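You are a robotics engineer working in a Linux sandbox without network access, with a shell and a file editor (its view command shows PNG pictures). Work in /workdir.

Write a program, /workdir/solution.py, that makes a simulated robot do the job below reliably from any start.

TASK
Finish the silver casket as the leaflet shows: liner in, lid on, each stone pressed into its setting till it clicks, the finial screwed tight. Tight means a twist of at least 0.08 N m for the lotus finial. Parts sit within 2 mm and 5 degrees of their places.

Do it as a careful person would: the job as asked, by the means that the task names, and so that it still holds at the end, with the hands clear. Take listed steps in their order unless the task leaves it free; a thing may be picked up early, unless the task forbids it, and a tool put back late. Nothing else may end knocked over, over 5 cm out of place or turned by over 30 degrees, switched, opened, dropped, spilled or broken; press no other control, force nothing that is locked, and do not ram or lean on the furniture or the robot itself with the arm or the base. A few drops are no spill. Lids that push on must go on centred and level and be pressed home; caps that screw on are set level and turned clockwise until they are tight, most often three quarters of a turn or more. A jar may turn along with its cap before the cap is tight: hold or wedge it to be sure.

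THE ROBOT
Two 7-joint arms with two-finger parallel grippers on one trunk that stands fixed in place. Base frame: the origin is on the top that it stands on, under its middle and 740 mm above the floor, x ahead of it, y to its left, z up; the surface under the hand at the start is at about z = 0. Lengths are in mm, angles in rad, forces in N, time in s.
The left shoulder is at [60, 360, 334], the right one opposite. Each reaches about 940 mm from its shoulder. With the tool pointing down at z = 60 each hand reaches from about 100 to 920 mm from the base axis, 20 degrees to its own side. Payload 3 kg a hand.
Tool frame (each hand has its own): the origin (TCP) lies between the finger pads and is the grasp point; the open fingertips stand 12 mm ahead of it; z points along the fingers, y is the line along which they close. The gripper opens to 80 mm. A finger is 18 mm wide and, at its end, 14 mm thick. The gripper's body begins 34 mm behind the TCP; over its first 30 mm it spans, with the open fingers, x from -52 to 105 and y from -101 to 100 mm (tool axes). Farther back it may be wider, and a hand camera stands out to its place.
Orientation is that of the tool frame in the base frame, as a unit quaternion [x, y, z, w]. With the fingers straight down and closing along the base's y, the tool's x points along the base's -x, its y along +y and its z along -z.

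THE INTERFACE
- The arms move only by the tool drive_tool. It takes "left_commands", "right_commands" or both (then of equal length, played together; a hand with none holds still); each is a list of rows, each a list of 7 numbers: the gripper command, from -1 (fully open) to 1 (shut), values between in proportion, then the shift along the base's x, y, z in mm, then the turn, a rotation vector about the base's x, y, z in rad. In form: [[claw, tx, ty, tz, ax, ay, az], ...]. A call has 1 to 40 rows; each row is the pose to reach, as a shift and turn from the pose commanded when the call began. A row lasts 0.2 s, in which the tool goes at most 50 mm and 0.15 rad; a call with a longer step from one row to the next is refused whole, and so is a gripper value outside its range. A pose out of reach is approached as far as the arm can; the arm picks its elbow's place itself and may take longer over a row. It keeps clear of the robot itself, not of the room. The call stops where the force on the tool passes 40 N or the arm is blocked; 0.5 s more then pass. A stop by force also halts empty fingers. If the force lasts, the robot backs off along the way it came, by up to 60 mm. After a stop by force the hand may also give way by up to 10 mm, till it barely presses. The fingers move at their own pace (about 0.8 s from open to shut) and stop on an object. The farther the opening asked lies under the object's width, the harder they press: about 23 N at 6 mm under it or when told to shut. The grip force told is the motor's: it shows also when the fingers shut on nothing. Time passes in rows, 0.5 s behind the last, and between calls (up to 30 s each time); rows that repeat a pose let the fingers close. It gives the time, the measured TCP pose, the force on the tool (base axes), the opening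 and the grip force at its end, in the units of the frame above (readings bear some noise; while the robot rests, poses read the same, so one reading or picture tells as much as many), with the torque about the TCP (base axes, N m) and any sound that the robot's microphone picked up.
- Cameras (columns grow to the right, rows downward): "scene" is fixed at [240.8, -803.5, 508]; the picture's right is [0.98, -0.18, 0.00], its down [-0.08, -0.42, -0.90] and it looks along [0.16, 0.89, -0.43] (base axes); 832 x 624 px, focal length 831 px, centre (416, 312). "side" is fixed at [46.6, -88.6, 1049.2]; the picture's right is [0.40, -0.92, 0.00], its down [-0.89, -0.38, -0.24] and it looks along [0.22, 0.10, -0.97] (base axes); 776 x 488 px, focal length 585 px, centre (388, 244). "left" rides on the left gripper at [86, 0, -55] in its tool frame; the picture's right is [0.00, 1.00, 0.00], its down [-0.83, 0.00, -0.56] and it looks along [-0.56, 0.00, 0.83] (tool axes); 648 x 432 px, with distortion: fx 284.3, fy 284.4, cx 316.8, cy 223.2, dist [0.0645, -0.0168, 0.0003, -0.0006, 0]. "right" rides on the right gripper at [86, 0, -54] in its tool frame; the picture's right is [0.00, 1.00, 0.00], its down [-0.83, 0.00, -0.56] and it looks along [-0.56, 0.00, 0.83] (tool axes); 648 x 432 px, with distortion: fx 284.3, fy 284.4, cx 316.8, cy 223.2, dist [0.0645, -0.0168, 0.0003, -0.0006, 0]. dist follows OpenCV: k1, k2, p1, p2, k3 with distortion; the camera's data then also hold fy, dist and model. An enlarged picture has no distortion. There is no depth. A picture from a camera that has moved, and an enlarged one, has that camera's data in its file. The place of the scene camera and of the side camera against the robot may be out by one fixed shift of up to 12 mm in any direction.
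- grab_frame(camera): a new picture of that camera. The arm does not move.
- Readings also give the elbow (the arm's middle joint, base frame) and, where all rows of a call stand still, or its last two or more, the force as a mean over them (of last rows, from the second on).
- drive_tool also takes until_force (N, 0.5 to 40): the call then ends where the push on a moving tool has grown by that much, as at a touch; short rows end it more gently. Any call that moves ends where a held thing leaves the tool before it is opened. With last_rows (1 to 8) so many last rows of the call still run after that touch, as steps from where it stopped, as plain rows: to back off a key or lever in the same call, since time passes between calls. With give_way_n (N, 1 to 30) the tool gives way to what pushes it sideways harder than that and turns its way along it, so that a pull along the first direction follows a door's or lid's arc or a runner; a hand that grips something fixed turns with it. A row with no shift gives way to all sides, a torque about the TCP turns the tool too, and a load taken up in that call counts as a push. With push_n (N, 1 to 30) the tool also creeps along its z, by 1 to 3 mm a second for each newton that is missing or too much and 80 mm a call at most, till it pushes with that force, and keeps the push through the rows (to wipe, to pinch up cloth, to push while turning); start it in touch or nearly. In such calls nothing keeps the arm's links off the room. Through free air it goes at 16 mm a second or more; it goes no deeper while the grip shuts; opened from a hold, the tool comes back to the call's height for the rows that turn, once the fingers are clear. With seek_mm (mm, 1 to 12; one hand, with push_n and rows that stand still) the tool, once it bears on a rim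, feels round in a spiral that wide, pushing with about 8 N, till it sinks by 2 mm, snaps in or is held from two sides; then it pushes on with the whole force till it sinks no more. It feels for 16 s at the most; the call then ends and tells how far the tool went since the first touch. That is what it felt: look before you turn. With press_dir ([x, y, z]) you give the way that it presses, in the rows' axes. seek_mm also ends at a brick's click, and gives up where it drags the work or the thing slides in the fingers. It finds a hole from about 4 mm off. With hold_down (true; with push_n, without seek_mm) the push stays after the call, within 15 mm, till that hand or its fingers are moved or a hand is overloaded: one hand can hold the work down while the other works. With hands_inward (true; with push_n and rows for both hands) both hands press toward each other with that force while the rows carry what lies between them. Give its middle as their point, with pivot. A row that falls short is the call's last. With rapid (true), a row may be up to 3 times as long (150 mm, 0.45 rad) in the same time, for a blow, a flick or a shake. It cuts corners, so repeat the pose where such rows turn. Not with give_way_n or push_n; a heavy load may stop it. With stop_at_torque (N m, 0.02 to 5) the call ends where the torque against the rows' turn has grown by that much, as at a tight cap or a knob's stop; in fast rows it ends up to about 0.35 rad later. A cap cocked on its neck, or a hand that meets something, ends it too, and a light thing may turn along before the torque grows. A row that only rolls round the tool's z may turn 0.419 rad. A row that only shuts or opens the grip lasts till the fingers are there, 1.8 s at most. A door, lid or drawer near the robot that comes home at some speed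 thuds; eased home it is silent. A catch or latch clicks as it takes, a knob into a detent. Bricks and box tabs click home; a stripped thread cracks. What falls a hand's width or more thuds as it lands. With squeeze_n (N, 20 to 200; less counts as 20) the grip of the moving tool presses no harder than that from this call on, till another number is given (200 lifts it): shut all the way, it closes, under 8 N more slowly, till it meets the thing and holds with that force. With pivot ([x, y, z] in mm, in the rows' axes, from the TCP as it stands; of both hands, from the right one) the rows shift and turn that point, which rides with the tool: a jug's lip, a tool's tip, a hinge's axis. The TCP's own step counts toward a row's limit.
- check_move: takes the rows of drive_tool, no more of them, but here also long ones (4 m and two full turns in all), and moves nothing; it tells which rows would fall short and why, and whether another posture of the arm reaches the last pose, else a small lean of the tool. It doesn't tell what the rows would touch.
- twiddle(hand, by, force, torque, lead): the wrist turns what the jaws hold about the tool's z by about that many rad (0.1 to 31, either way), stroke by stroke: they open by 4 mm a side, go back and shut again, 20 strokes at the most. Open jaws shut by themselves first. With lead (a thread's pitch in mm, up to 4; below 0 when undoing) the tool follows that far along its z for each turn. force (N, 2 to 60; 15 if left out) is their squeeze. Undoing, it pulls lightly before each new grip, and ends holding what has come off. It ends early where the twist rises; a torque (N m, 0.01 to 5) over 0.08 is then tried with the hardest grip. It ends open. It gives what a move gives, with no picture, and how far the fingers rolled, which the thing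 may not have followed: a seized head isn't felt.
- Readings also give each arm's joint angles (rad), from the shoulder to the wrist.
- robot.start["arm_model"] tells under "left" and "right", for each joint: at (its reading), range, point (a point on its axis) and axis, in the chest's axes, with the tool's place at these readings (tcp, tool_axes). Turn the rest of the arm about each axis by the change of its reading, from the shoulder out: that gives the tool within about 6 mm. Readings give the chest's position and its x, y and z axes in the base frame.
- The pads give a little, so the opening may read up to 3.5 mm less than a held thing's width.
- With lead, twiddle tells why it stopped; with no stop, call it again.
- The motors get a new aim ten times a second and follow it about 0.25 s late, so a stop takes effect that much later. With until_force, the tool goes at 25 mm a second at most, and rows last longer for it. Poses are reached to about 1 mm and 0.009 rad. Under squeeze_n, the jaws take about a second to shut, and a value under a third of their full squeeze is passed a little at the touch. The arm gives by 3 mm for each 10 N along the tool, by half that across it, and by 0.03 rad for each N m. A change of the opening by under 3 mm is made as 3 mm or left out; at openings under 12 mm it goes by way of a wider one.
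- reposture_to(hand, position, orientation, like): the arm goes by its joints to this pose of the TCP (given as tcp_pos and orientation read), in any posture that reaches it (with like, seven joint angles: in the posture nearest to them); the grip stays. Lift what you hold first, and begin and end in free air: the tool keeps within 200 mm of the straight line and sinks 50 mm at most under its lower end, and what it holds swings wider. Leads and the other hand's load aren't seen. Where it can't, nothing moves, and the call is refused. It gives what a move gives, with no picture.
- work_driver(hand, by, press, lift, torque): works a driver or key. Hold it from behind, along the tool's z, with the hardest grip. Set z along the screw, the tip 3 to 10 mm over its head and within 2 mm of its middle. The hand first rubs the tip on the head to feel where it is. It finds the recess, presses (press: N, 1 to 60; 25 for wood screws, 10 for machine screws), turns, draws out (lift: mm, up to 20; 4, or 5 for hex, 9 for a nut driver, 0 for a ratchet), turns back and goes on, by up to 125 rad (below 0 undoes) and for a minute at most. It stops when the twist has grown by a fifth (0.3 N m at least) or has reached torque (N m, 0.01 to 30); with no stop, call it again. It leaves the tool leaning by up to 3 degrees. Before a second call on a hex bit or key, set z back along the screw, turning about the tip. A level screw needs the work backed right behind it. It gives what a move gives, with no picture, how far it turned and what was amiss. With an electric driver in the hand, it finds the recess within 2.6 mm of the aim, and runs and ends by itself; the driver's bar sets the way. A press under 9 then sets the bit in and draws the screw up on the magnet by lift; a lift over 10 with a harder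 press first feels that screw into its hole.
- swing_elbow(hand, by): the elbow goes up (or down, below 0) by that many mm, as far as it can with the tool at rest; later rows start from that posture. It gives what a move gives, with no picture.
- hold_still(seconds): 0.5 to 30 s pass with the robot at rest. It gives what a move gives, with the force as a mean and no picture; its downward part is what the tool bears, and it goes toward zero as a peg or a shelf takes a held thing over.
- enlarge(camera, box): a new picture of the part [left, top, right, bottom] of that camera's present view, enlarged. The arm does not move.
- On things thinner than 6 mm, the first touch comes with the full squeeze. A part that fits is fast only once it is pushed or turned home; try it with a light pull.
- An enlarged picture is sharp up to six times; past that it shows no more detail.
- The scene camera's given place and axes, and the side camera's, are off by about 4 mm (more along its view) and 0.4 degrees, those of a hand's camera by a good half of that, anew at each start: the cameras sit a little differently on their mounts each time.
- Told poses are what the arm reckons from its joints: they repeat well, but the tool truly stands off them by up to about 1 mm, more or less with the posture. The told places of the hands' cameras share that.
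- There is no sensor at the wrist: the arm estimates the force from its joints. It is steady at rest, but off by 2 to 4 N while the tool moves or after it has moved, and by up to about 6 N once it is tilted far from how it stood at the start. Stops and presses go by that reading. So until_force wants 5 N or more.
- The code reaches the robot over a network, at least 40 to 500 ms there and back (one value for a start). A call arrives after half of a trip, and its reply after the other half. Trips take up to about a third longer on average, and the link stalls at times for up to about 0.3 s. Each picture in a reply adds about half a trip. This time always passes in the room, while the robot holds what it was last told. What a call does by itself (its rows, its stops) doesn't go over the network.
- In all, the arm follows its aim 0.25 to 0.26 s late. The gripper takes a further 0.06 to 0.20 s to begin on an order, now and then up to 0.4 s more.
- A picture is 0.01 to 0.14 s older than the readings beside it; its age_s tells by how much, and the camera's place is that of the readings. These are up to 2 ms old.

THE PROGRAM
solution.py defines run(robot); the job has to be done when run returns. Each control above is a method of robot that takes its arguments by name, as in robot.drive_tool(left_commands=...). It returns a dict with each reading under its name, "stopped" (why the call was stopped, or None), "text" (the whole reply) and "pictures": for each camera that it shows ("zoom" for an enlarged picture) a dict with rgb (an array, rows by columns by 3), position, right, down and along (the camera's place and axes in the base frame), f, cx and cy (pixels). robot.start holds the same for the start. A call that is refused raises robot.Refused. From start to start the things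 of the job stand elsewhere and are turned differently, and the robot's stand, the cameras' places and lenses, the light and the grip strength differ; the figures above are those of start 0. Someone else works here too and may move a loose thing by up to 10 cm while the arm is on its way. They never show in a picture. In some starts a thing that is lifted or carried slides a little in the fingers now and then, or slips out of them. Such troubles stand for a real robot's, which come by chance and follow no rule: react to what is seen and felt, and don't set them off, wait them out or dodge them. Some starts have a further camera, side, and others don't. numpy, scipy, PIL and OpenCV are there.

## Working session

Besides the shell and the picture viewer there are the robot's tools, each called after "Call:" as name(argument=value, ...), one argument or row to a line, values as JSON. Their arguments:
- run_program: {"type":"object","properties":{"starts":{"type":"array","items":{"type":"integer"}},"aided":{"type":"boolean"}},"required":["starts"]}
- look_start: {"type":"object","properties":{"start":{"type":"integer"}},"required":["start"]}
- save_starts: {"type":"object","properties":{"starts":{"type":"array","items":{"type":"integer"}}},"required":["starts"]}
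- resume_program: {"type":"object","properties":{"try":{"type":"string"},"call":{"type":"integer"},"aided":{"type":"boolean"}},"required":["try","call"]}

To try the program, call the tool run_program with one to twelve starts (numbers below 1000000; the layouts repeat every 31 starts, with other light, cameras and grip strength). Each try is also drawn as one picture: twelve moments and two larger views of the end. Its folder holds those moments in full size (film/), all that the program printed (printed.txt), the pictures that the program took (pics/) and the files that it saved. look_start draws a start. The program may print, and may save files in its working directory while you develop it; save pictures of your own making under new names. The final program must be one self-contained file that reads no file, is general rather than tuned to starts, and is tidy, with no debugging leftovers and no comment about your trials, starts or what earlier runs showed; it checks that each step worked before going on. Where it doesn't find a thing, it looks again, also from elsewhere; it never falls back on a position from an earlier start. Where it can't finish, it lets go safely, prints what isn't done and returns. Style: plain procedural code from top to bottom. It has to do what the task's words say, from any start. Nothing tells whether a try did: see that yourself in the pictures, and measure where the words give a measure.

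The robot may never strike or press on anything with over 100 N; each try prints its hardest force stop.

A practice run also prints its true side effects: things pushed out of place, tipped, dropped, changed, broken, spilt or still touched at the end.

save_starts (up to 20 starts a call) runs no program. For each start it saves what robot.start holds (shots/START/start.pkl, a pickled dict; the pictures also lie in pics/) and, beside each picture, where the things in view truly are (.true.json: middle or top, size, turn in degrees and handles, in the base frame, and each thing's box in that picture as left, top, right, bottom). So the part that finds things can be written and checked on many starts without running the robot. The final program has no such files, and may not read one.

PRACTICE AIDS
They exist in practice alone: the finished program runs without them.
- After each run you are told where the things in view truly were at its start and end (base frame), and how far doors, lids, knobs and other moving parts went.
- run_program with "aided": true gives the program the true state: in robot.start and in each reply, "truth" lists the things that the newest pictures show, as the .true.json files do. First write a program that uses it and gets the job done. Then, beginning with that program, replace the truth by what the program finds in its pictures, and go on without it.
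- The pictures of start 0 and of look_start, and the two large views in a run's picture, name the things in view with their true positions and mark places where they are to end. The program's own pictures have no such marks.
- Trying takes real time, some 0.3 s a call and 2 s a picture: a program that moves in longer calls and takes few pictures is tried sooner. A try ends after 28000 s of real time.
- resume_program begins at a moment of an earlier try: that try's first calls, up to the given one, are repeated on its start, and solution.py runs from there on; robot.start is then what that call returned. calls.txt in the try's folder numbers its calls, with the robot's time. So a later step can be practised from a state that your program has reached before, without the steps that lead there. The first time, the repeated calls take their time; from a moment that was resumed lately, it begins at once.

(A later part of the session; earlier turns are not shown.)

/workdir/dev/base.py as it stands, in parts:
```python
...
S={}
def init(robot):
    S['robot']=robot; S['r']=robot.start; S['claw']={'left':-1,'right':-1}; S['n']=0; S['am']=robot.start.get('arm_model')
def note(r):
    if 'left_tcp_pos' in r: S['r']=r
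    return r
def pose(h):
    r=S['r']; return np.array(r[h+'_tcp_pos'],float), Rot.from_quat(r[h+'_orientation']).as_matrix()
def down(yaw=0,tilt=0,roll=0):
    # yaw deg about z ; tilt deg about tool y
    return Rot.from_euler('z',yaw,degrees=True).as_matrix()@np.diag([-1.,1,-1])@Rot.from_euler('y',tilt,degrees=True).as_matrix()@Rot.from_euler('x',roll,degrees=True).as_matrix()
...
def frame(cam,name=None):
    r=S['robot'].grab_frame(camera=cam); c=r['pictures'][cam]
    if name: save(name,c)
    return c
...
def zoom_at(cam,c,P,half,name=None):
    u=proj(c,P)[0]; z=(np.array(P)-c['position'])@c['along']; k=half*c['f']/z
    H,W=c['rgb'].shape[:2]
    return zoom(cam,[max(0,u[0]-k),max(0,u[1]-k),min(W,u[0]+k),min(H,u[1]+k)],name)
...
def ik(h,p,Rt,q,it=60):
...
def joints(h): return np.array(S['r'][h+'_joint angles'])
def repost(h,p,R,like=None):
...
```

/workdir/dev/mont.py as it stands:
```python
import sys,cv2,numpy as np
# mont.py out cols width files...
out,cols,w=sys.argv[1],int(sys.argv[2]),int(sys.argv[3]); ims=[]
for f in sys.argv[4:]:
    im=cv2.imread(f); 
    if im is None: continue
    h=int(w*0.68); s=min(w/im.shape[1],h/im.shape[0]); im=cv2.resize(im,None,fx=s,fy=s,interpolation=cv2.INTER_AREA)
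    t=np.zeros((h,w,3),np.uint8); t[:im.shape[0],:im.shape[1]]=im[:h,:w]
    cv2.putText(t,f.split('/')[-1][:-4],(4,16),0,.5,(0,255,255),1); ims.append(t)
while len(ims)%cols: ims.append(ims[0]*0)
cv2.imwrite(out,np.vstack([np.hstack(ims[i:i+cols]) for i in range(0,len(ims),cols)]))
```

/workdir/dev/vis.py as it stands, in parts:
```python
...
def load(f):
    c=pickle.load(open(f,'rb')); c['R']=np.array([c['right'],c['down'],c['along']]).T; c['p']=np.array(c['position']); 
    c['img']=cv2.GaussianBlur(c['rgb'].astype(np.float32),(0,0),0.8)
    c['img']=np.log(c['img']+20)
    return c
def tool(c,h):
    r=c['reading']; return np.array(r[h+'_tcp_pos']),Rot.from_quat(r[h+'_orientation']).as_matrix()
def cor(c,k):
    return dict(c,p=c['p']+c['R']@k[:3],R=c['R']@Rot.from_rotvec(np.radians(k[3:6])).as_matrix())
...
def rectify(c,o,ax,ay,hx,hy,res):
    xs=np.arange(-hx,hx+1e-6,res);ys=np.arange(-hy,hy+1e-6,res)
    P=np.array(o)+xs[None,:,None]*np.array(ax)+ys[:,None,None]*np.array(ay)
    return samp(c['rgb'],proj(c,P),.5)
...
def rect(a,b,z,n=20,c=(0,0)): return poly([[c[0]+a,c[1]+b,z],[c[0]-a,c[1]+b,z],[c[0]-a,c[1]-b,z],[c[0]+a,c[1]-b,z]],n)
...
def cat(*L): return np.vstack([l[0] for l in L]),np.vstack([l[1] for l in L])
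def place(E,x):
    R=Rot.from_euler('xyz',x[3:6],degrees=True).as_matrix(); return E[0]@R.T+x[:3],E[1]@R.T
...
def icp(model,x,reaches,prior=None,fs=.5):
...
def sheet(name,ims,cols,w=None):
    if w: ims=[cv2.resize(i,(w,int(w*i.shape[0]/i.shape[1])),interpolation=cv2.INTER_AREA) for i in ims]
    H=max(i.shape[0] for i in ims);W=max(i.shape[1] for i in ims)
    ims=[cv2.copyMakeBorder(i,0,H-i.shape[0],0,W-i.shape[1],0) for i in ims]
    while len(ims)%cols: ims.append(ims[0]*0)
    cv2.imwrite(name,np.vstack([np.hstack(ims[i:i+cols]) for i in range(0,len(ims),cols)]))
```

View /workdir/v/m.png

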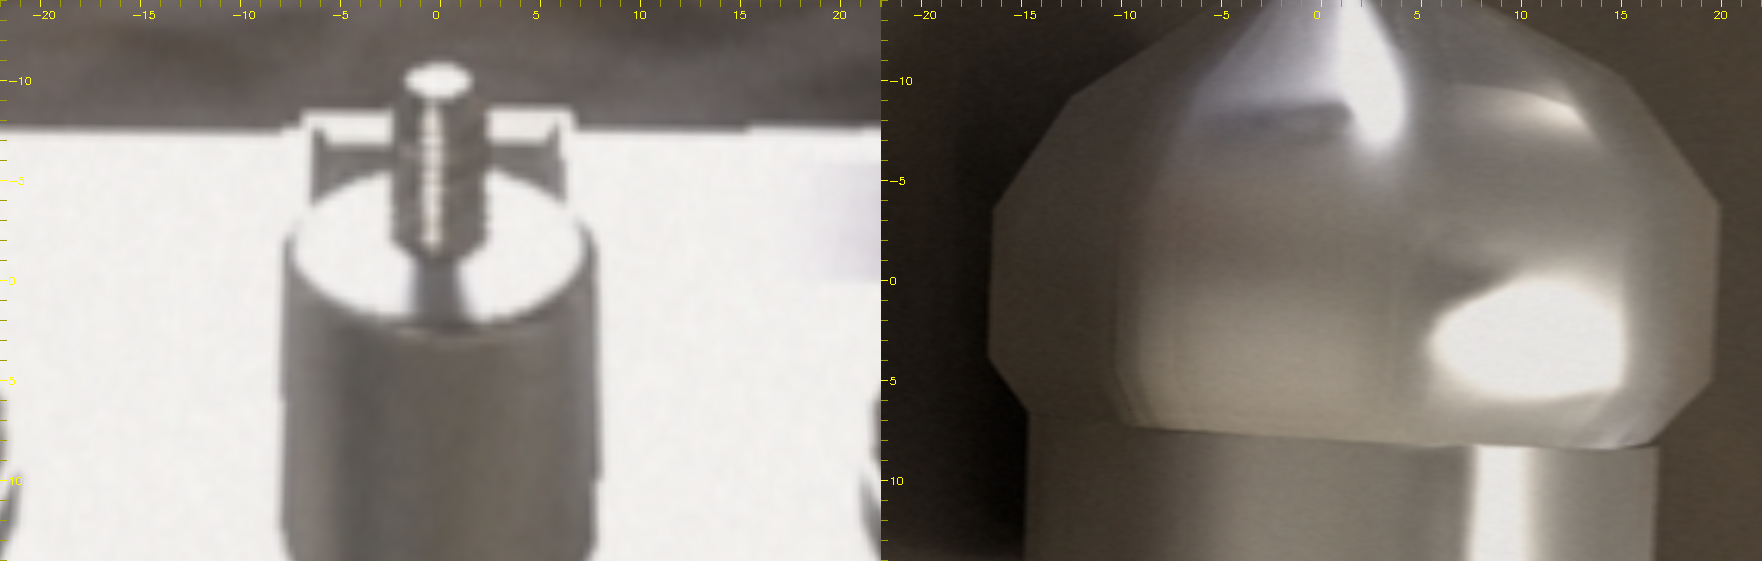

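```bash
cd /workdir/dev; cat >> vis.py <<'E'
def grid(im,hx,hy,res,st=1,lab=5):
    im=np.ascontiguousarray(im[:,:,::-1])
    for v in np.arange(-300,301,st):
        i=int(round((v+hx)/res)); j=int(round((v+hy)/res))
        col=(0,255,255) if v%lab==0 else (0,160,160)
        if abs(v)<=hx: cv2.line(im,(i,0),(i,6),col); cv2.putText(im,str(v),(i-8,18),0,.35,col) if v%lab==0 else 0
        if abs(v)<=hy: cv2.line(im,(0,j),(6,j),col); cv2.putText(im,str(v),(8,j+4),0,.35,col) if v%lab==0 else 0
    return im
E
cat > c4.py <<'E'
from vis import *
D='../runs/004_start1/'; k=np.load('k004.npy')
def L(n): return [cor(load(f),k) for f in sorted(glob.glob(D+n+'_*.pkl')) if 'w.' not in f]
cs=L('lid'); x0=np.load('lid004.npy'); x0[2]=9.5
pan=cat(*[rect(12.5,7,0,10,(sx*23.5,sy*29)) for sx in(1,-1) for sy in(1,-1)])
xs=[icp(lambda x:[(c,*place(pan,x))],x0,[4,3,2])[0] for c in cs]
def side(c,x,g,near):
    P,T=rect(g[0],g[0]-18,g[1],30); N=np.c_[T[:,1],-T[:,0],0*T[:,0]]; Pw,Nw=place((P,N),x); d=(c['p']-Pw); vis=(d*Nw).sum(1)/d[:,2]
    k=vis>.3 if near else vis<-.1
    return P[k],T[k]
for near in(0,1):
  for g0 in([59,0],[58,0],[59,-1.2],[59,-2],[59,-3]):
    sel=[side(c,x,g0,near) for c,x in zip(cs,xs)]
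    def mm(g): return [(c,*place((np.c_[s[0][:,:2]+np.sign(s[0][:,:2])*(np.abs(s[1][:,:2])<.5)*(g[0]-g0[0]),s[0][:,2]*0+g[1]],s[1]),x)) for c,x,s in zip(cs,xs,sel)]
    print(near,g0,icp(mm,g0,[2,2,2]))
ims=[]
fs=L('fin'); c=fs[3]
a=np.radians(-52); ax=np.array([np.cos(a),np.sin(a),0]); o=np.array([122,-82.4,10.2]); vv=o-c['p']; ay=np.cross(ax,vv);ay/=np.linalg.norm(ay)
ims.append(grid(rectify(c,o,ax,ay,22,14,.05),22,14,.05))
c=cor(load(D+'fing12.pkl'),k); p,R=tool(c,'right')
ims.append(grid(rectify(c,p+R[:,0]*9,R[:,1],-R[:,2],22,14,.05),22,14,.05))
c=cor(load(D+'fing80.pkl'),k); p,R=tool(c,'right')
ims.append(grid(rectify(c,p+R[:,1]*40,-R[:,0],-R[:,2],22,14,.05),22,14,.05))
ims.append(grid(rectify(c,p+R[:,1]*40+R[:,0]*9,R[:,1],-R[:,2],22,14,.05),22,14,.05))
for n in(1,3):ims[n]=np.clip(ims[n]*1.0,0,255).astype(np.uint8)
sheet('../v/m.png',[(255*(i/255.)**.6).astype(np.uint8) for i in ims],2)
E
python3 c4.py
```

```text
0 [59, 0] (array([59.09, -1.05]), np.float64(0.1612380306381035))
0 [58, 0] (array([58.21,  0.07]), np.float64(0.07168249691067903))
0 [59, -1.2] (array([59.11, -1.1 ]), np.float64(0.1415213661515666))
0 [59, -2] (array([59.09, -1.02]), np.float64(0.16389062137757865))
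0 [59, -3] (array([59.64, -4.04]), np.float64(0.0))Traceback (most recent call last):
  File "/workdir/dev/c4.py", line 15, in <module>
    print(near,g0,icp(mm,g0,[2,2,2]))
                  ~~~^^^^^^^^^^^^^^^
  File "/workdir/dev/vis.py", line 56, in icp
    M=[match(c,P,T,reach) for c,P,T in model(x)]
       ~~~~~^^^^^^^^^^^^^
  File "/workdir/dev/vis.py", line 45, in match
    pr=sum(samp(c['img'],uv[:,None]+s[None,:,None]*n[:,None]+k*t[:,None],.5) for k in(-2,0,2))/3
       ~~~^^^^^^^^^^^^^^^^^^^^^^^^^^^^^^^^^^^^^^^^^^^^^^^^^^^^^^^^^^^^^^^^^^^^^^^^^^^^^^^^^^^^
  File "/workdir/dev/vis.py", line 45, in <genexpr>
    pr=sum(samp(c['img'],uv[:,None]+s[None,:,None]*n[:,None]+k*t[:,None],.5) for k in(-2,0,2))/3
           ~~~~^^^^^^^^^^^^^^^^^^^^^^^^^^^^^^^^^^^^^^^^^^^^^^^^^^^^^^^^^^^^^
  File "/workdir/dev/vis.py", line 21, in samp
    s=uv.shape[:-1]; u=(uv.reshape(s[0],-1,2)-off).astype(np.float32)
                        ~~~~~~~~~~^^^^^^^^^^^
ValueError: cannot reshape array of size 0 into shape (0,newaxis,2)
```

View /workdir/v/m.png

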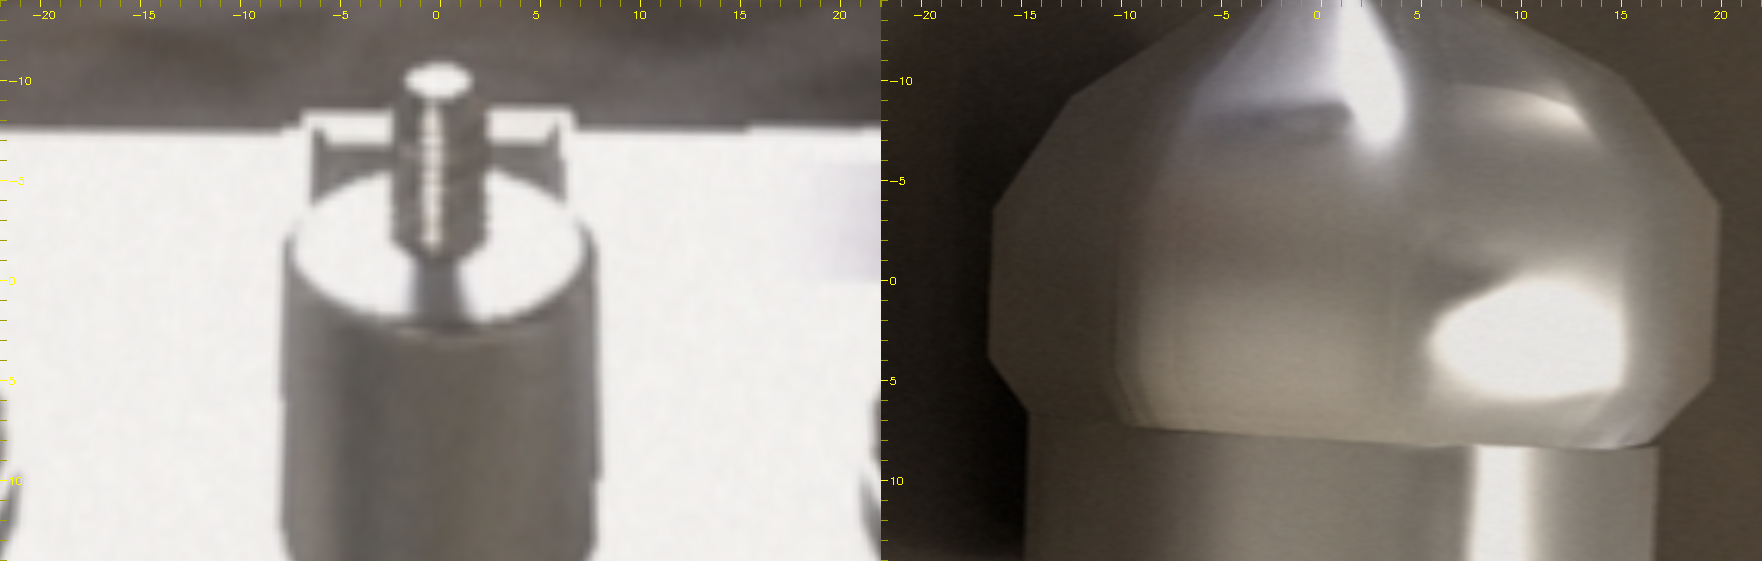

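```bash
cd /workdir/dev; sed -i 's/for c,x,s in zip(cs,xs,sel)\]/for c,x,s in zip(cs,xs,sel) if len(s[0])]/; s/for near in(0,1)/for near in(1,)/' c4.py; python3 c4.py
```

```text
1 [59, 0] (array([-779.52, -747.6 ]), np.float64(0.13372719083058612))
1 [58, 0] (array([120.17,  55.24]), np.float64(0.0))
1 [59, -1.2] (array([103.59,  39.41]), np.float64(0.08557313737394268))
1 [59, -2] (array([145.1 ,  77.31]), np.float64(0.11546110847855351))
1 [59, -3] (array([59.08, -3.08]), np.float64(0.0))
```

View /workdir/v/m.png

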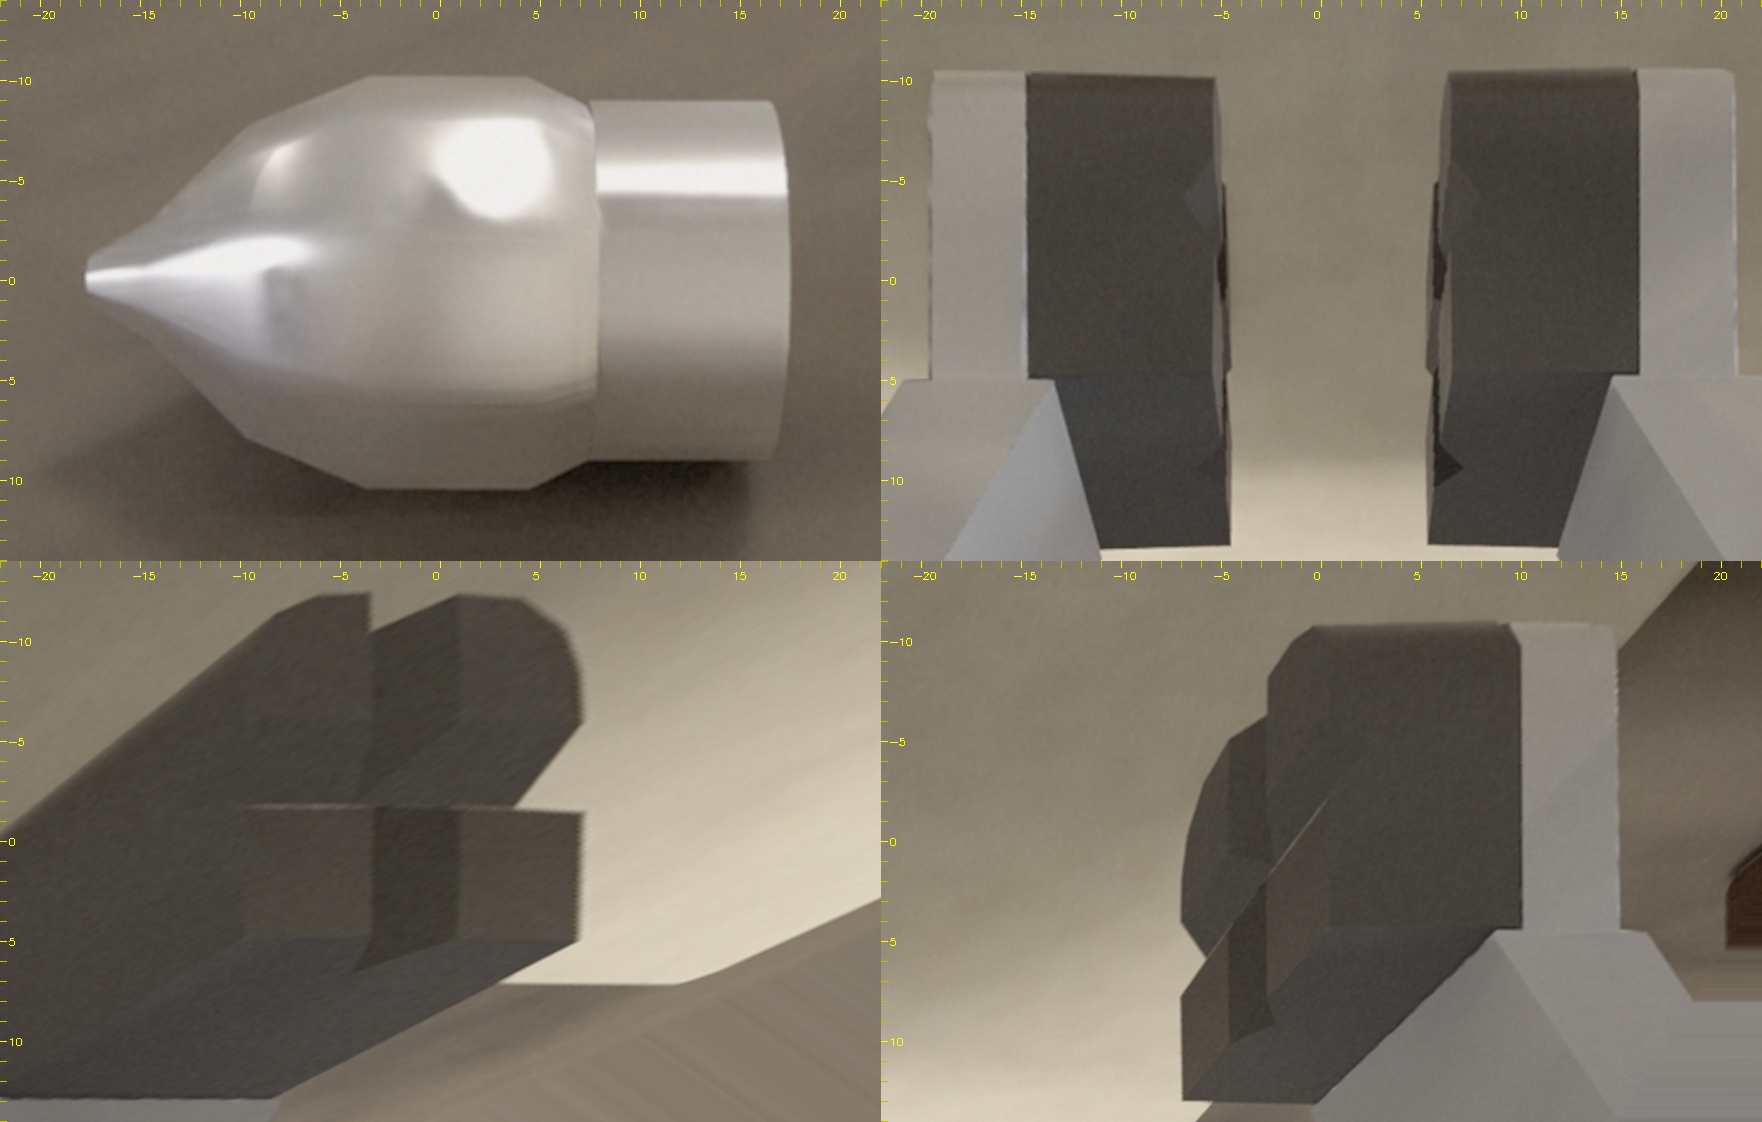

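```bash
cd /workdir
cat >> dev/base.py <<'E'
def extra(r): return {k:v for k,v in r.items() if not k.startswith(('left','right','chest','time','truth','pict','text'))}
def mv(h,p=None,R=None,w=None,step=45,hold=0,quiet=False,**kw):
    # tracked commanded pose
    C=S.setdefault('cmd',{}); 
    if h not in C: C[h]=pose(h)
    p0,R0=C[h]; p=p0 if p is None else np.array(p,float); R=R0 if R is None else R
    if w is not None: S['claw'][h]=1-w/40
    d=p-p0; rv=Rot.from_matrix(R@R0.T).as_rotvec()
    n=max(1,int(np.ceil(max(np.linalg.norm(d)/step,np.linalg.norm(rv)/.14))))
    rows=[[float(v) for v in [S['claw'][h],*(d*k/n),*(rv*k/n)]] for k in list(range(1,n+1))+[n]*hold]
    r=note(S['robot'].drive_tool(**{h+'_commands':rows},**kw)); C[h]=(p,R)
    p1,R1=pose(h)
    if r['stopped'] or 'push_n' in kw: C[h]=(p1,R1)
    if not quiet: print(h,'mv',p,kw or '','err',p1-p,np.degrees(Rot.from_matrix(R1@R.T).as_rotvec()),'F',r[h+'_ft_force'],'w',r[h+'_width'],r[h+'_grasp_force'],'t',r['time_s'],{k:v for k,v in extra(r).items() if v is not None})
    return r
def still(h,t=.5):
    r=note(S['robot'].hold_still(seconds=t)); p,R=pose(h); c=S['cmd'][h]
    print('   still',p,'err',p-c[0],np.degrees(Rot.from_matrix(R@c[1].T).as_rotvec()),'F',r[h+'_ft_force'],'T',r[h+'_wrist_torque'],r[h+'_width'],{k:v for k,v in extra(r).items() if v is not None})
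def shot(h,P,half,name):
    c=frame(h); return zoom_at(h,c,P,half,name)
E
cat > dev/e3.py <<'E'
def run(robot):
    init(robot); h='right'
    q,e=ik('left',np.array([200,750,400.]),down(70),joints('left'))
    repost('left',[200,750,400],down(70),q[0])
    r=robot.grab_frame(camera='right'); print(r['text'],list(r))
    r=robot.enlarge(camera='right',box=[100,280,250,400]); print(r['text'],list(r))
    mv(h,[300,0,200],down(0)); still(h); still(h)
    for d in ([0,0,-30],[.3,0,0],[.3,0,0],[0,.3,0],[0,-.5,0],[0,0,-.5],[1,1,0],[0,0,-10],[0,0,0]):
        mv(h,S['cmd'][h][0]+d); still(h)
    for nm,P,yaws in (('tq',[225,191.7,5],(33,123,80)),('am',[360,-11.3,5],(-37,53,10)),('ga',[275,160.7,5],(100,170))):
        mv(h,[P[0],P[1],160],down(yaws[0]),quiet=True)
        for i,y in enumerate(yaws):
            mv(h,[P[0],P[1],90],down(y),quiet=True); shot(h,P,15,f'{nm}_{i}')
        if nm=='am':
            mv(h,[P[0],P[1],35],down(y),quiet=True); shot(h,P,15,f'{nm}_9')
        mv(h,[P[0],P[1],160],quiet=True)
    # liner
    mv(h,[118.9,74.7,120],down(161.4),w=30)
    mv(h,[118.9,74.7,22]); mv(h,w=0,hold=4); still(h)
    mv(h,[118.9,74.7,100]); still(h); frame(h,'liner_held')
    mv(h,[262.8,60.8,100],down(180)); frame(h,'liner_over')
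    mv(h,[262.8,60.8,55]); mv(h,[262.8,60.8,28],until_force=6); still(h)
    mv(h,w=30,hold=3); mv(h,[262.8,60.8,140]); shot(h,[263,61,45],75,'liner_in')
    # lid
    mv(h,[260.85,318.8,120],down(110.85),w=40)
    mv(h,[260.85,318.8,26]); mv(h,w=0,hold=4); still(h)
    mv(h,[260.85,318.8,100]); still(h); frame(h,'lid_held')
    mv(h,[262.8,60.8,100],down(180)); frame(h,'lid_over')
    c=frame('scene'); zoom_at('scene',c,[263,61,70],80,'lid_scene')
    mv(h,[262.8,60.8,82]); frame(h,'lid_over2'); mv(h,[262.8,60.8,62],step=3,until_force=6); still(h)
    frame(h,'lid_touch')
    mv(h,hold=8,push_n=25); still(h)
    mv(h,w=40,hold=3); mv(h,[262.8,60.8,140]); shot(h,[263,61,55],75,'lid_on')
    c=frame('scene'); zoom_at('scene',c,[263,61,50],80,'lid_scene2')
E
cat dev/base.py dev/e3.py > solution.py
```

```text
(no output)
```

Call:
run_program(
  starts=[1],
  aided=true,
)

```text
start 1: the program ran to its end; ended at 96 s after 97 calls; force stops 0; side effects: none; picture: runs/005_start1/film.png
truly, at the start (base frame, mm): velvet liner middle [119.0, 74.0, 14.0], turned -109.0 degrees; casket lid middle [261.0, 318.0, 16.0], turned 21.0 degrees; oval turquoise middle [225.0, 191.0, 6.0], turned 123.0 degrees; oval turquoise middle [403.0, -29.0, 6.0], turned 19.0 degrees; square amethyst middle [360.0, -12.0, 5.0], turned -127.0 degrees; square amethyst middle [202.0, -249.0, 5.0], turned 152.0 degrees; round garnet middle [171.0, -158.0, 5.0], turned -102.0 degrees; round garnet middle [100.0, -200.0, 5.0], turned -137.0 degrees; round garnet middle [145.0, -34.0, 5.0], turned -135.0 degrees; round garnet middle [275.0, 160.0, 5.0], turned -81.0 degrees; lotus finial middle [122.0, -83.0, 11.0], turned -52.0 degrees; leaflet middle [587.0,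 121.0, 133.0], turned -86.0 degrees; teal-stone link middle [353.0, -342.0, 25.0], turned -90.0 degrees; silver casket middle [263.0, 60.0, 32.0], turned -90.0 degrees; sorting board middle [283.0, -125.0, 4.0], turned -90.0 degrees; teal-stone link middle [293.0, -342.0, 25.0], turned -90.0 degrees
truly, at the end (base frame, mm): velvet liner middle [264.0, 61.0, 30.0], turned -90.0 degrees; casket lid middle [264.0, 61.0, 62.0], turned 90.0 degrees; oval turquoise middle [225.0, 191.0, 6.0], turned 123.0 degrees; oval turquoise middle [403.0, -29.0, 6.0], turned 19.0 degrees; square amethyst middle [360.0, -12.0, 5.0], turned -127.0 degrees; square amethyst middle [202.0, -249.0, 5.0], turned 152.0 degrees; round garnet middle [171.0, -158.0, 5.0], turned -102.0 degrees; round garnet middle [100.0, -200.0, 5.0], turned -137.0 degrees; round garnet middle [145.0, -34.0, 5.0], turned -135.0 degrees; round garnet middle [275.0, 160.0, 5.0], turned -81.0 degrees; lotus finial middle [122.0, -83.0, 11.0], turned -52.0 degrees; silver casket middle [263.0, 61.0, 32.0], turned -90.0 degrees; sorting board middle [283.0, -125.0, 4.0], turned -90.0 degrees; leaflet middle [587.0, 121.0, 133.0], turned -86.0 degrees; teal-stone link middle [293.0, -342.0, 25.0], turned -90.0 degrees; teal-stone link middle [233.0, -342.0, 25.0], turned -90.0 degrees
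s on the row's line, as far along as the tool got", 'stopped in row 1 (right hand)': "the force on the tool changed by as much as was asked; the commanded pose now lies on the row's line, as far along as the tool got"}
   still [263.1  61.3  37.2] err [-0.2  0.   0. ] [0. 0. 0.] F [0.7, 0.5, -1.0] T [-0.05, 0.06, 0.0] 5.9 {}
right mv [263.3  61.3  37.2]  err [-0.1  0.   0. ] [0. 0. 0.] F [0.6, 0.5, -0.8] w 30.0 0.1 t 69.1 {}
right mv [262.8  60.8 140. ]  err [-0.7 -0.8  0.2] [ 0.11 -0.11 -0.  ] F [0.2, 0.3, 0.1] w 30.0 0.0 t 70.3 {}
right mv [260.85 318.8  120.  ]  err [-0.35 -0.2   0.8 ] [-0.03  0.16  0.25] F [0.5, -1.7, -0.9] w 40.0 0.1 t 74.4 {}
right mv [260.85 318.8   26.  ]  err [-0.85  0.    1.1 ] [-0.03  0.16  0.25] F [0.6, 0.0, -0.9] w 40.0 0.0 t 75.7 {}
right mv [260.85 318.8   26.  ]  err [-0.65 -0.1   1.  ] [-0.03  0.16  0.25] F [0.7, 0.0, -0.7] w 15.1 24.9 t 77.7 {}
   still [260.2 318.7  27. ] err [-0.65 -0.1   1.  ] [-0.03  0.16  0.25] F [0.6, 0.0, -0.6] T [0.0, 0.02, 0.02] 15.1 {}
right mv [260.85 318.8  100.  ]  err [-0.65 -0.8   0.9 ] [-0.03  0.16  0.25] F [0.5, 0.6, -3.3] w 15.1 25.0 t 80.0 {}
   still [260.1 318.2 100.9] err [-0.75 -0.6   0.9 ] [-0.03  0.16  0.25] F [0.4, 0.7, -3.2] T [-0.02, -0.04, -0.14] 15.1 {}
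right mv [262.8  60.8 100. ]  err [-0.6 -0.1  0.4] [-0.11 -0.23  0.11] F [0.4, 1.5, -2.1] w 15.1 25.3 t 83.5 {}
right mv [262.8  60.8  82. ]  err [-0.4  0.   1.1] [-0.11 -0.23  0.  ] F [0.2, 0.9, -0.7] w 15.1 24.9 t 84.7 {}
right mv [262.8  60.8  62. ] {'until_force': 6} err [ 0.  0. 11.] [-0.11 -0.23  0.  ] F [0.3, 0.0, 1.1] w 15.1 25.0 t 86.6 {'stopped': "stopped in row 6 (right hand): the force on the tool changed by as much as was asked; the commanded pose now lies on the row's line, as far along as the tool got", 'stopped in row 6 (right hand)': "the force on the tool changed by as much as was asked; the commanded pose now lies on the row's line, as far along as the tool got"}
   still [262.8  60.8  73. ] err [0. 0. 0.] [0. 0. 0.] F [0.5, 0.2, 0.9] T [-0.02, -0.03, 0.05] 15.1 {}
right mv [262.8  60.8  73. ] {'push_n': 25} err [ 0.   0.3 -1.6] [ 0.11 -0.11  0.  ] F [-0.3, -7.5, 25.3] w 15.4 25.3 t 90.2 {}
   still [262.8  61.1  71.4] err [0. 0. 0.] [0. 0. 0.] F [-0.2, -7.3, 25.0] T [-0.03, 0.09, 0.01] 15.4 {}
right mv [262.8  61.1  71.4]  err [0.  0.2 0.1] [0.   0.11 0.  ] F [0.1, -0.6, 2.9] w 40.2 0.0 t 94.9 {}
right mv [262.8  60.8 140. ]  err [-1.2 -0.6 -8.7] [-0.    0.    0.11] F [0.1, -0.9, -1.1] w 40.2 0.1 t 95.9 {}
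```

```bash
cd /workdir; head -62 runs/005_start1/printed.txt | cut -c1-260; cd runs/005_start1;  python3 ../../dev/mont.py ../../v/m.png 4 490 liner_held.png liner_over.png liner_in.png lid_held.png lid_over.png lid_scene.png lid_touch.png lid_on.png lid_scene2.png tq_0.png tq_1.png am_9.png
```

```text
left repost [200 750 400] err [ 1.1 -0.6  0. ] [0.   0.   0.05] q [-0.53 -0.55 -0.58  2.34 -0.3   1.29  0.27] like [-0.54 -0.55 -0.58  2.34 -0.31  1.29  0.26] dt 2.8 None []
taken ['stopped', 'text', 'taken', 'truth', 'pictures']
3.71 times; it has an f, cx and cy of its own ['stopped', 'text', '3.71 times; it has an f, cx and cy of its own', 'truth', 'pictures']
right mv [300.   0. 200.]  err [-0.8 -0.3 -0.2] [0. 0. 0.] F [-0.3, -1.8, -0.8] w 79.9 0.0 t 5.1 {}
   still [299.7  -0.5 200. ] err [-0.3 -0.5  0. ] [0. 0. 0.] F [-0.3, -1.9, -0.9] T [0.27, -0.05, -0.03] 79.9 {}
   still [299.7  -0.5 200. ] err [-0.3 -0.5  0. ] [0. 0. 0.] F [-0.3, -1.7, -0.8] T [0.25, -0.05, -0.03] 79.9 {}
right mv [300.   0. 170.]  err [-0.6  0.3  0. ] [0. 0. 0.] F [0.4, -0.9, 0.7] w 79.9 0.0 t 8.1 {}
   still [299.3   0.3 170.2] err [-0.7  0.3  0.2] [0. 0. 0.] F [0.8, -0.7, 1.0] T [0.1, 0.13, -0.07] 79.9 {}
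right mv [300.3   0.  170. ]  err [ 0.1 -0.2  0.1] [0. 0. 0.] F [0.6, -0.4, 0.3] w 79.9 0.1 t 9.9 {}
   still [300.4  -0.2 170.1] err [ 0.1 -0.2  0.1] [0. 0. 0.] F [0.6, -0.4, 0.1] T [0.01, 0.06, -0.07] 79.9 {}
right mv [300.6   0.  170. ]  err [-0.2 -0.2  0.1] [0. 0. 0.] F [0.6, -0.4, 0.3] w 79.9 0.1 t 11.8 {}
   still [300.4  -0.2 170.1] err [-0.2 -0.2  0.1] [0. 0. 0.] F [0.6, -0.3, 0.4] T [0.0, 0.06, -0.07] 79.9 {}
right mv [300.6   0.3 170. ]  err [0.1 0.6 0.1] [0. 0. 0.] F [0.6, -0.5, -0.1] w 79.9 0.1 t 13.7 {}
   still [300.7   0.8 170.1] err [0.1 0.5 0.1] [0. 0. 0.] F [0.6, -0.4, 0.0] T [0.02, 0.05, -0.03] 79.9 {}
right mv [300.6  -0.2 170. ]  err [-0.4 -0.1  0. ] [0. 0. 0.] F [1.3, 0.2, 0.0] w 79.9 0.1 t 15.6 {}
   still [300.3  -0.3 170. ] err [-0.3 -0.1  0. ] [0. 0. 0.] F [1.3, 0.2, 0.0] T [0.05, 0.13, -0.02] 79.9 {}
right mv [300.6  -0.2 169.5]  err [-0.3 -0.1  0.5] [0. 0. 0.] F [1.3, 0.1, -0.1] w 79.9 0.2 t 17.4 {}
   still [300.3  -0.3 170. ] err [-0.3 -0.1  0.5] [0. 0. 0.] F [1.4, 0.2, 0.0] T [0.05, 0.14, -0.02] 79.9 {}
right mv [301.6   0.8 169.5]  err [0.2 0.2 0. ] [0. 0. 0.] F [1.6, -0.7, -0.9] w 79.9 0.0 t 19.3 {}
   still [301.3   1.  169.3] err [-0.3  0.2 -0.2] [0. 0. 0.] F [1.6, -0.5, -1.0] T [0.05, 0.0, -0.09] 79.9 {}
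right mv [301.6   0.8 159.5]  err [0.  0.4 0.1] [0. 0. 0.] F [0.9, 0.9, 0.1] w 79.9 0.0 t 21.2 {}
   still [301.5   1.1 159.6] err [-0.1  0.3  0.1] [0. 0. 0.] F [0.9, 0.8, 0.0] T [-0.04, 0.08, 0.11] 79.9 {}
right mv [301.6   0.8 159.5]  err [-0.1  0.3  0.1] [0. 0. 0.] F [0.9, 0.9, 0.0] w 79.9 0.1 t 23.1 {}
   still [301.5   1.1 159.6] err [-0.1  0.3  0.1] [0. 0. 0.] F [0.8, 0.8, 0.0] T [-0.03, 0.07, 0.11] 79.9 {}
right mv [118.9  74.7 120. ]  err [-0.3 -0.5  0.3] [ 0.34 -0.06 -0.29] F [0.3, -0.4, -0.9] w 29.7 0.1 t 55.6 {}
right mv [118.9  74.7  22. ]  err [0.1 0.3 0. ] [ 0.24  0.08 -0.04] F [-1.4, 2.0, 0.1] w 29.7 0.0 t 56.8 {}
right mv [118.9  74.7  22. ]  err [0.1 0.4 0.2] [ 0.24  0.08 -0.04] F [-1.6, 1.8, 0.3] w 5.9 24.4 t 58.6 {}
   still [119.   75.1  22.2] err [0.1 0.4 0.2] [ 0.24  0.08 -0.04] F [-1.5, 1.9, 0.1] T [-0.2, -0.18, 0.11] 5.9 {}
right mv [118.9  74.7 100. ]  err [-0.5  0.5  0.1] [-0.08  0.24 -0.04] F [0.9, 0.6, -0.9] w 5.9 25.6 t 60.8 {}
   still [118.5  75.1 100.1] err [-0.4  0.4  0.1] [-0.09  0.13 -0.04] F [1.0, 0.6, -1.0] T [0.03, 0.08, -0.13] 5.9 {}
right mv [262.8  60.8 100. ]  err [ 0.4 -0.2  0.4] [ 0.11 -0.   -0.11] F [-0.3, -1.7, -0.7] w 5.9 25.6 t 63.8 {}
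right mv [262.8  60.8  55. ]  err [-0.1 -0.6 -0.1] [ 0.23 -0.   -0.11] F [-0.4, -0.7, -0.1] w 5.9 25.7 t 64.7 {}
right mv [262.8  60.8  28. ] {'until_force': 6} err [0.5 0.5 9.2] [ 0.11  0.11 -0.23] F [0.6, 0.7, -0.3] w 5.9 25.9 t 66.4 {'stopped': "stopped in row 1 (right hand): the force on the tool changed by as much as was asked; the commanded pose now lies on the row
   still [263.1  61.3  37.2] err [-0.2  0.   0. ] [0. 0. 0.] F [0.7, 0.5, -1.0] T [-0.05, 0.06, 0.0] 5.9 {}
right mv [263.3  61.3  37.2]  err [-0.1  0.   0. ] [0. 0. 0.] F [0.6, 0.5, -0.8] w 30.0 0.1 t 69.1 {}
right mv [262.8  60.8 140. ]  err [-0.7 -0.8  0.2] [ 0.11 -0.11 -0.  ] F [0.2, 0.3, 0.1] w 30.0 0.0 t 70.3 {}
right mv [260.85 318.8  120.  ]  err [-0.35 -0.2   0.8 ] [-0.03  0.16  0.25] F [0.5, -1.7, -0.9] w 40.0 0.1 t 74.4 {}
right mv [260.85 318.8   26.  ]  err [-0.85  0.    1.1 ] [-0.03  0.16  0.25] F [0.6, 0.0, -0.9] w 40.0 0.0 t 75.7 {}
right mv [260.85 318.8   26.  ]  err [-0.65 -0.1   1.  ] [-0.03  0.16  0.25] F [0.7, 0.0, -0.7] w 15.1 24.9 t 77.7 {}
   still [260.2 318.7  27. ] err [-0.65 -0.1   1.  ] [-0.03  0.16  0.25] F [0.6, 0.0, -0.6] T [0.0, 0.02, 0.02] 15.1 {}
right mv [260.85 318.8  100.  ]  err [-0.65 -0.8   0.9 ] [-0.03  0.16  0.25] F [0.5, 0.6, -3.3] w 15.1 25.0 t 80.0 {}
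   still [260.1 318.2 100.9] err [-0.75 -0.6   0.9 ] [-0.03  0.16  0.25] F [0.4, 0.7, -3.2] T [-0.02, -0.04, -0.14] 15.1 {}
right mv [262.8  60.8 100. ]  err [-0.6 -0.1  0.4] [-0.11 -0.23  0.11] F [0.4, 1.5, -2.1] w 15.1 25.3 t 83.5 {}
right mv [262.8  60.8  82. ]  err [-0.4  0.   1.1] [-0.11 -0.23  0.  ] F [0.2, 0.9, -0.7] w 15.1 24.9 t 84.7 {}
right mv [262.8  60.8  62. ] {'until_force': 6} err [ 0.  0. 11.] [-0.11 -0.23  0.  ] F [0.3, 0.0, 1.1] w 15.1 25.0 t 86.6 {'stopped': "stopped in row 6 (right hand): the force on the tool changed by as much as was asked; the commanded pose now lies on the row
   still [262.8  60.8  73. ] err [0. 0. 0.] [0. 0. 0.] F [0.5, 0.2, 0.9] T [-0.02, -0.03, 0.05] 15.1 {}
right mv [262.8  60.8  73. ] {'push_n': 25} err [ 0.   0.3 -1.6] [ 0.11 -0.11  0.  ] F [-0.3, -7.5, 25.3] w 15.4 25.3 t 90.2 {}
   still [262.8  61.1  71.4] err [0. 0. 0.] [0. 0. 0.] F [-0.2, -7.3, 25.0] T [-0.03, 0.09, 0.01] 15.4 {}
right mv [262.8  61.1  71.4]  err [0.  0.2 0.1] [0.   0.11 0.  ] F [0.1, -0.6, 2.9] w 40.2 0.0 t 94.9 {}
right mv [262.8  60.8 140. ]  err [-1.2 -0.6 -8.7] [-0.    0.    0.11] F [0.1, -0.9, -1.1] w 40.2 0.1 t 95.9 {}
```

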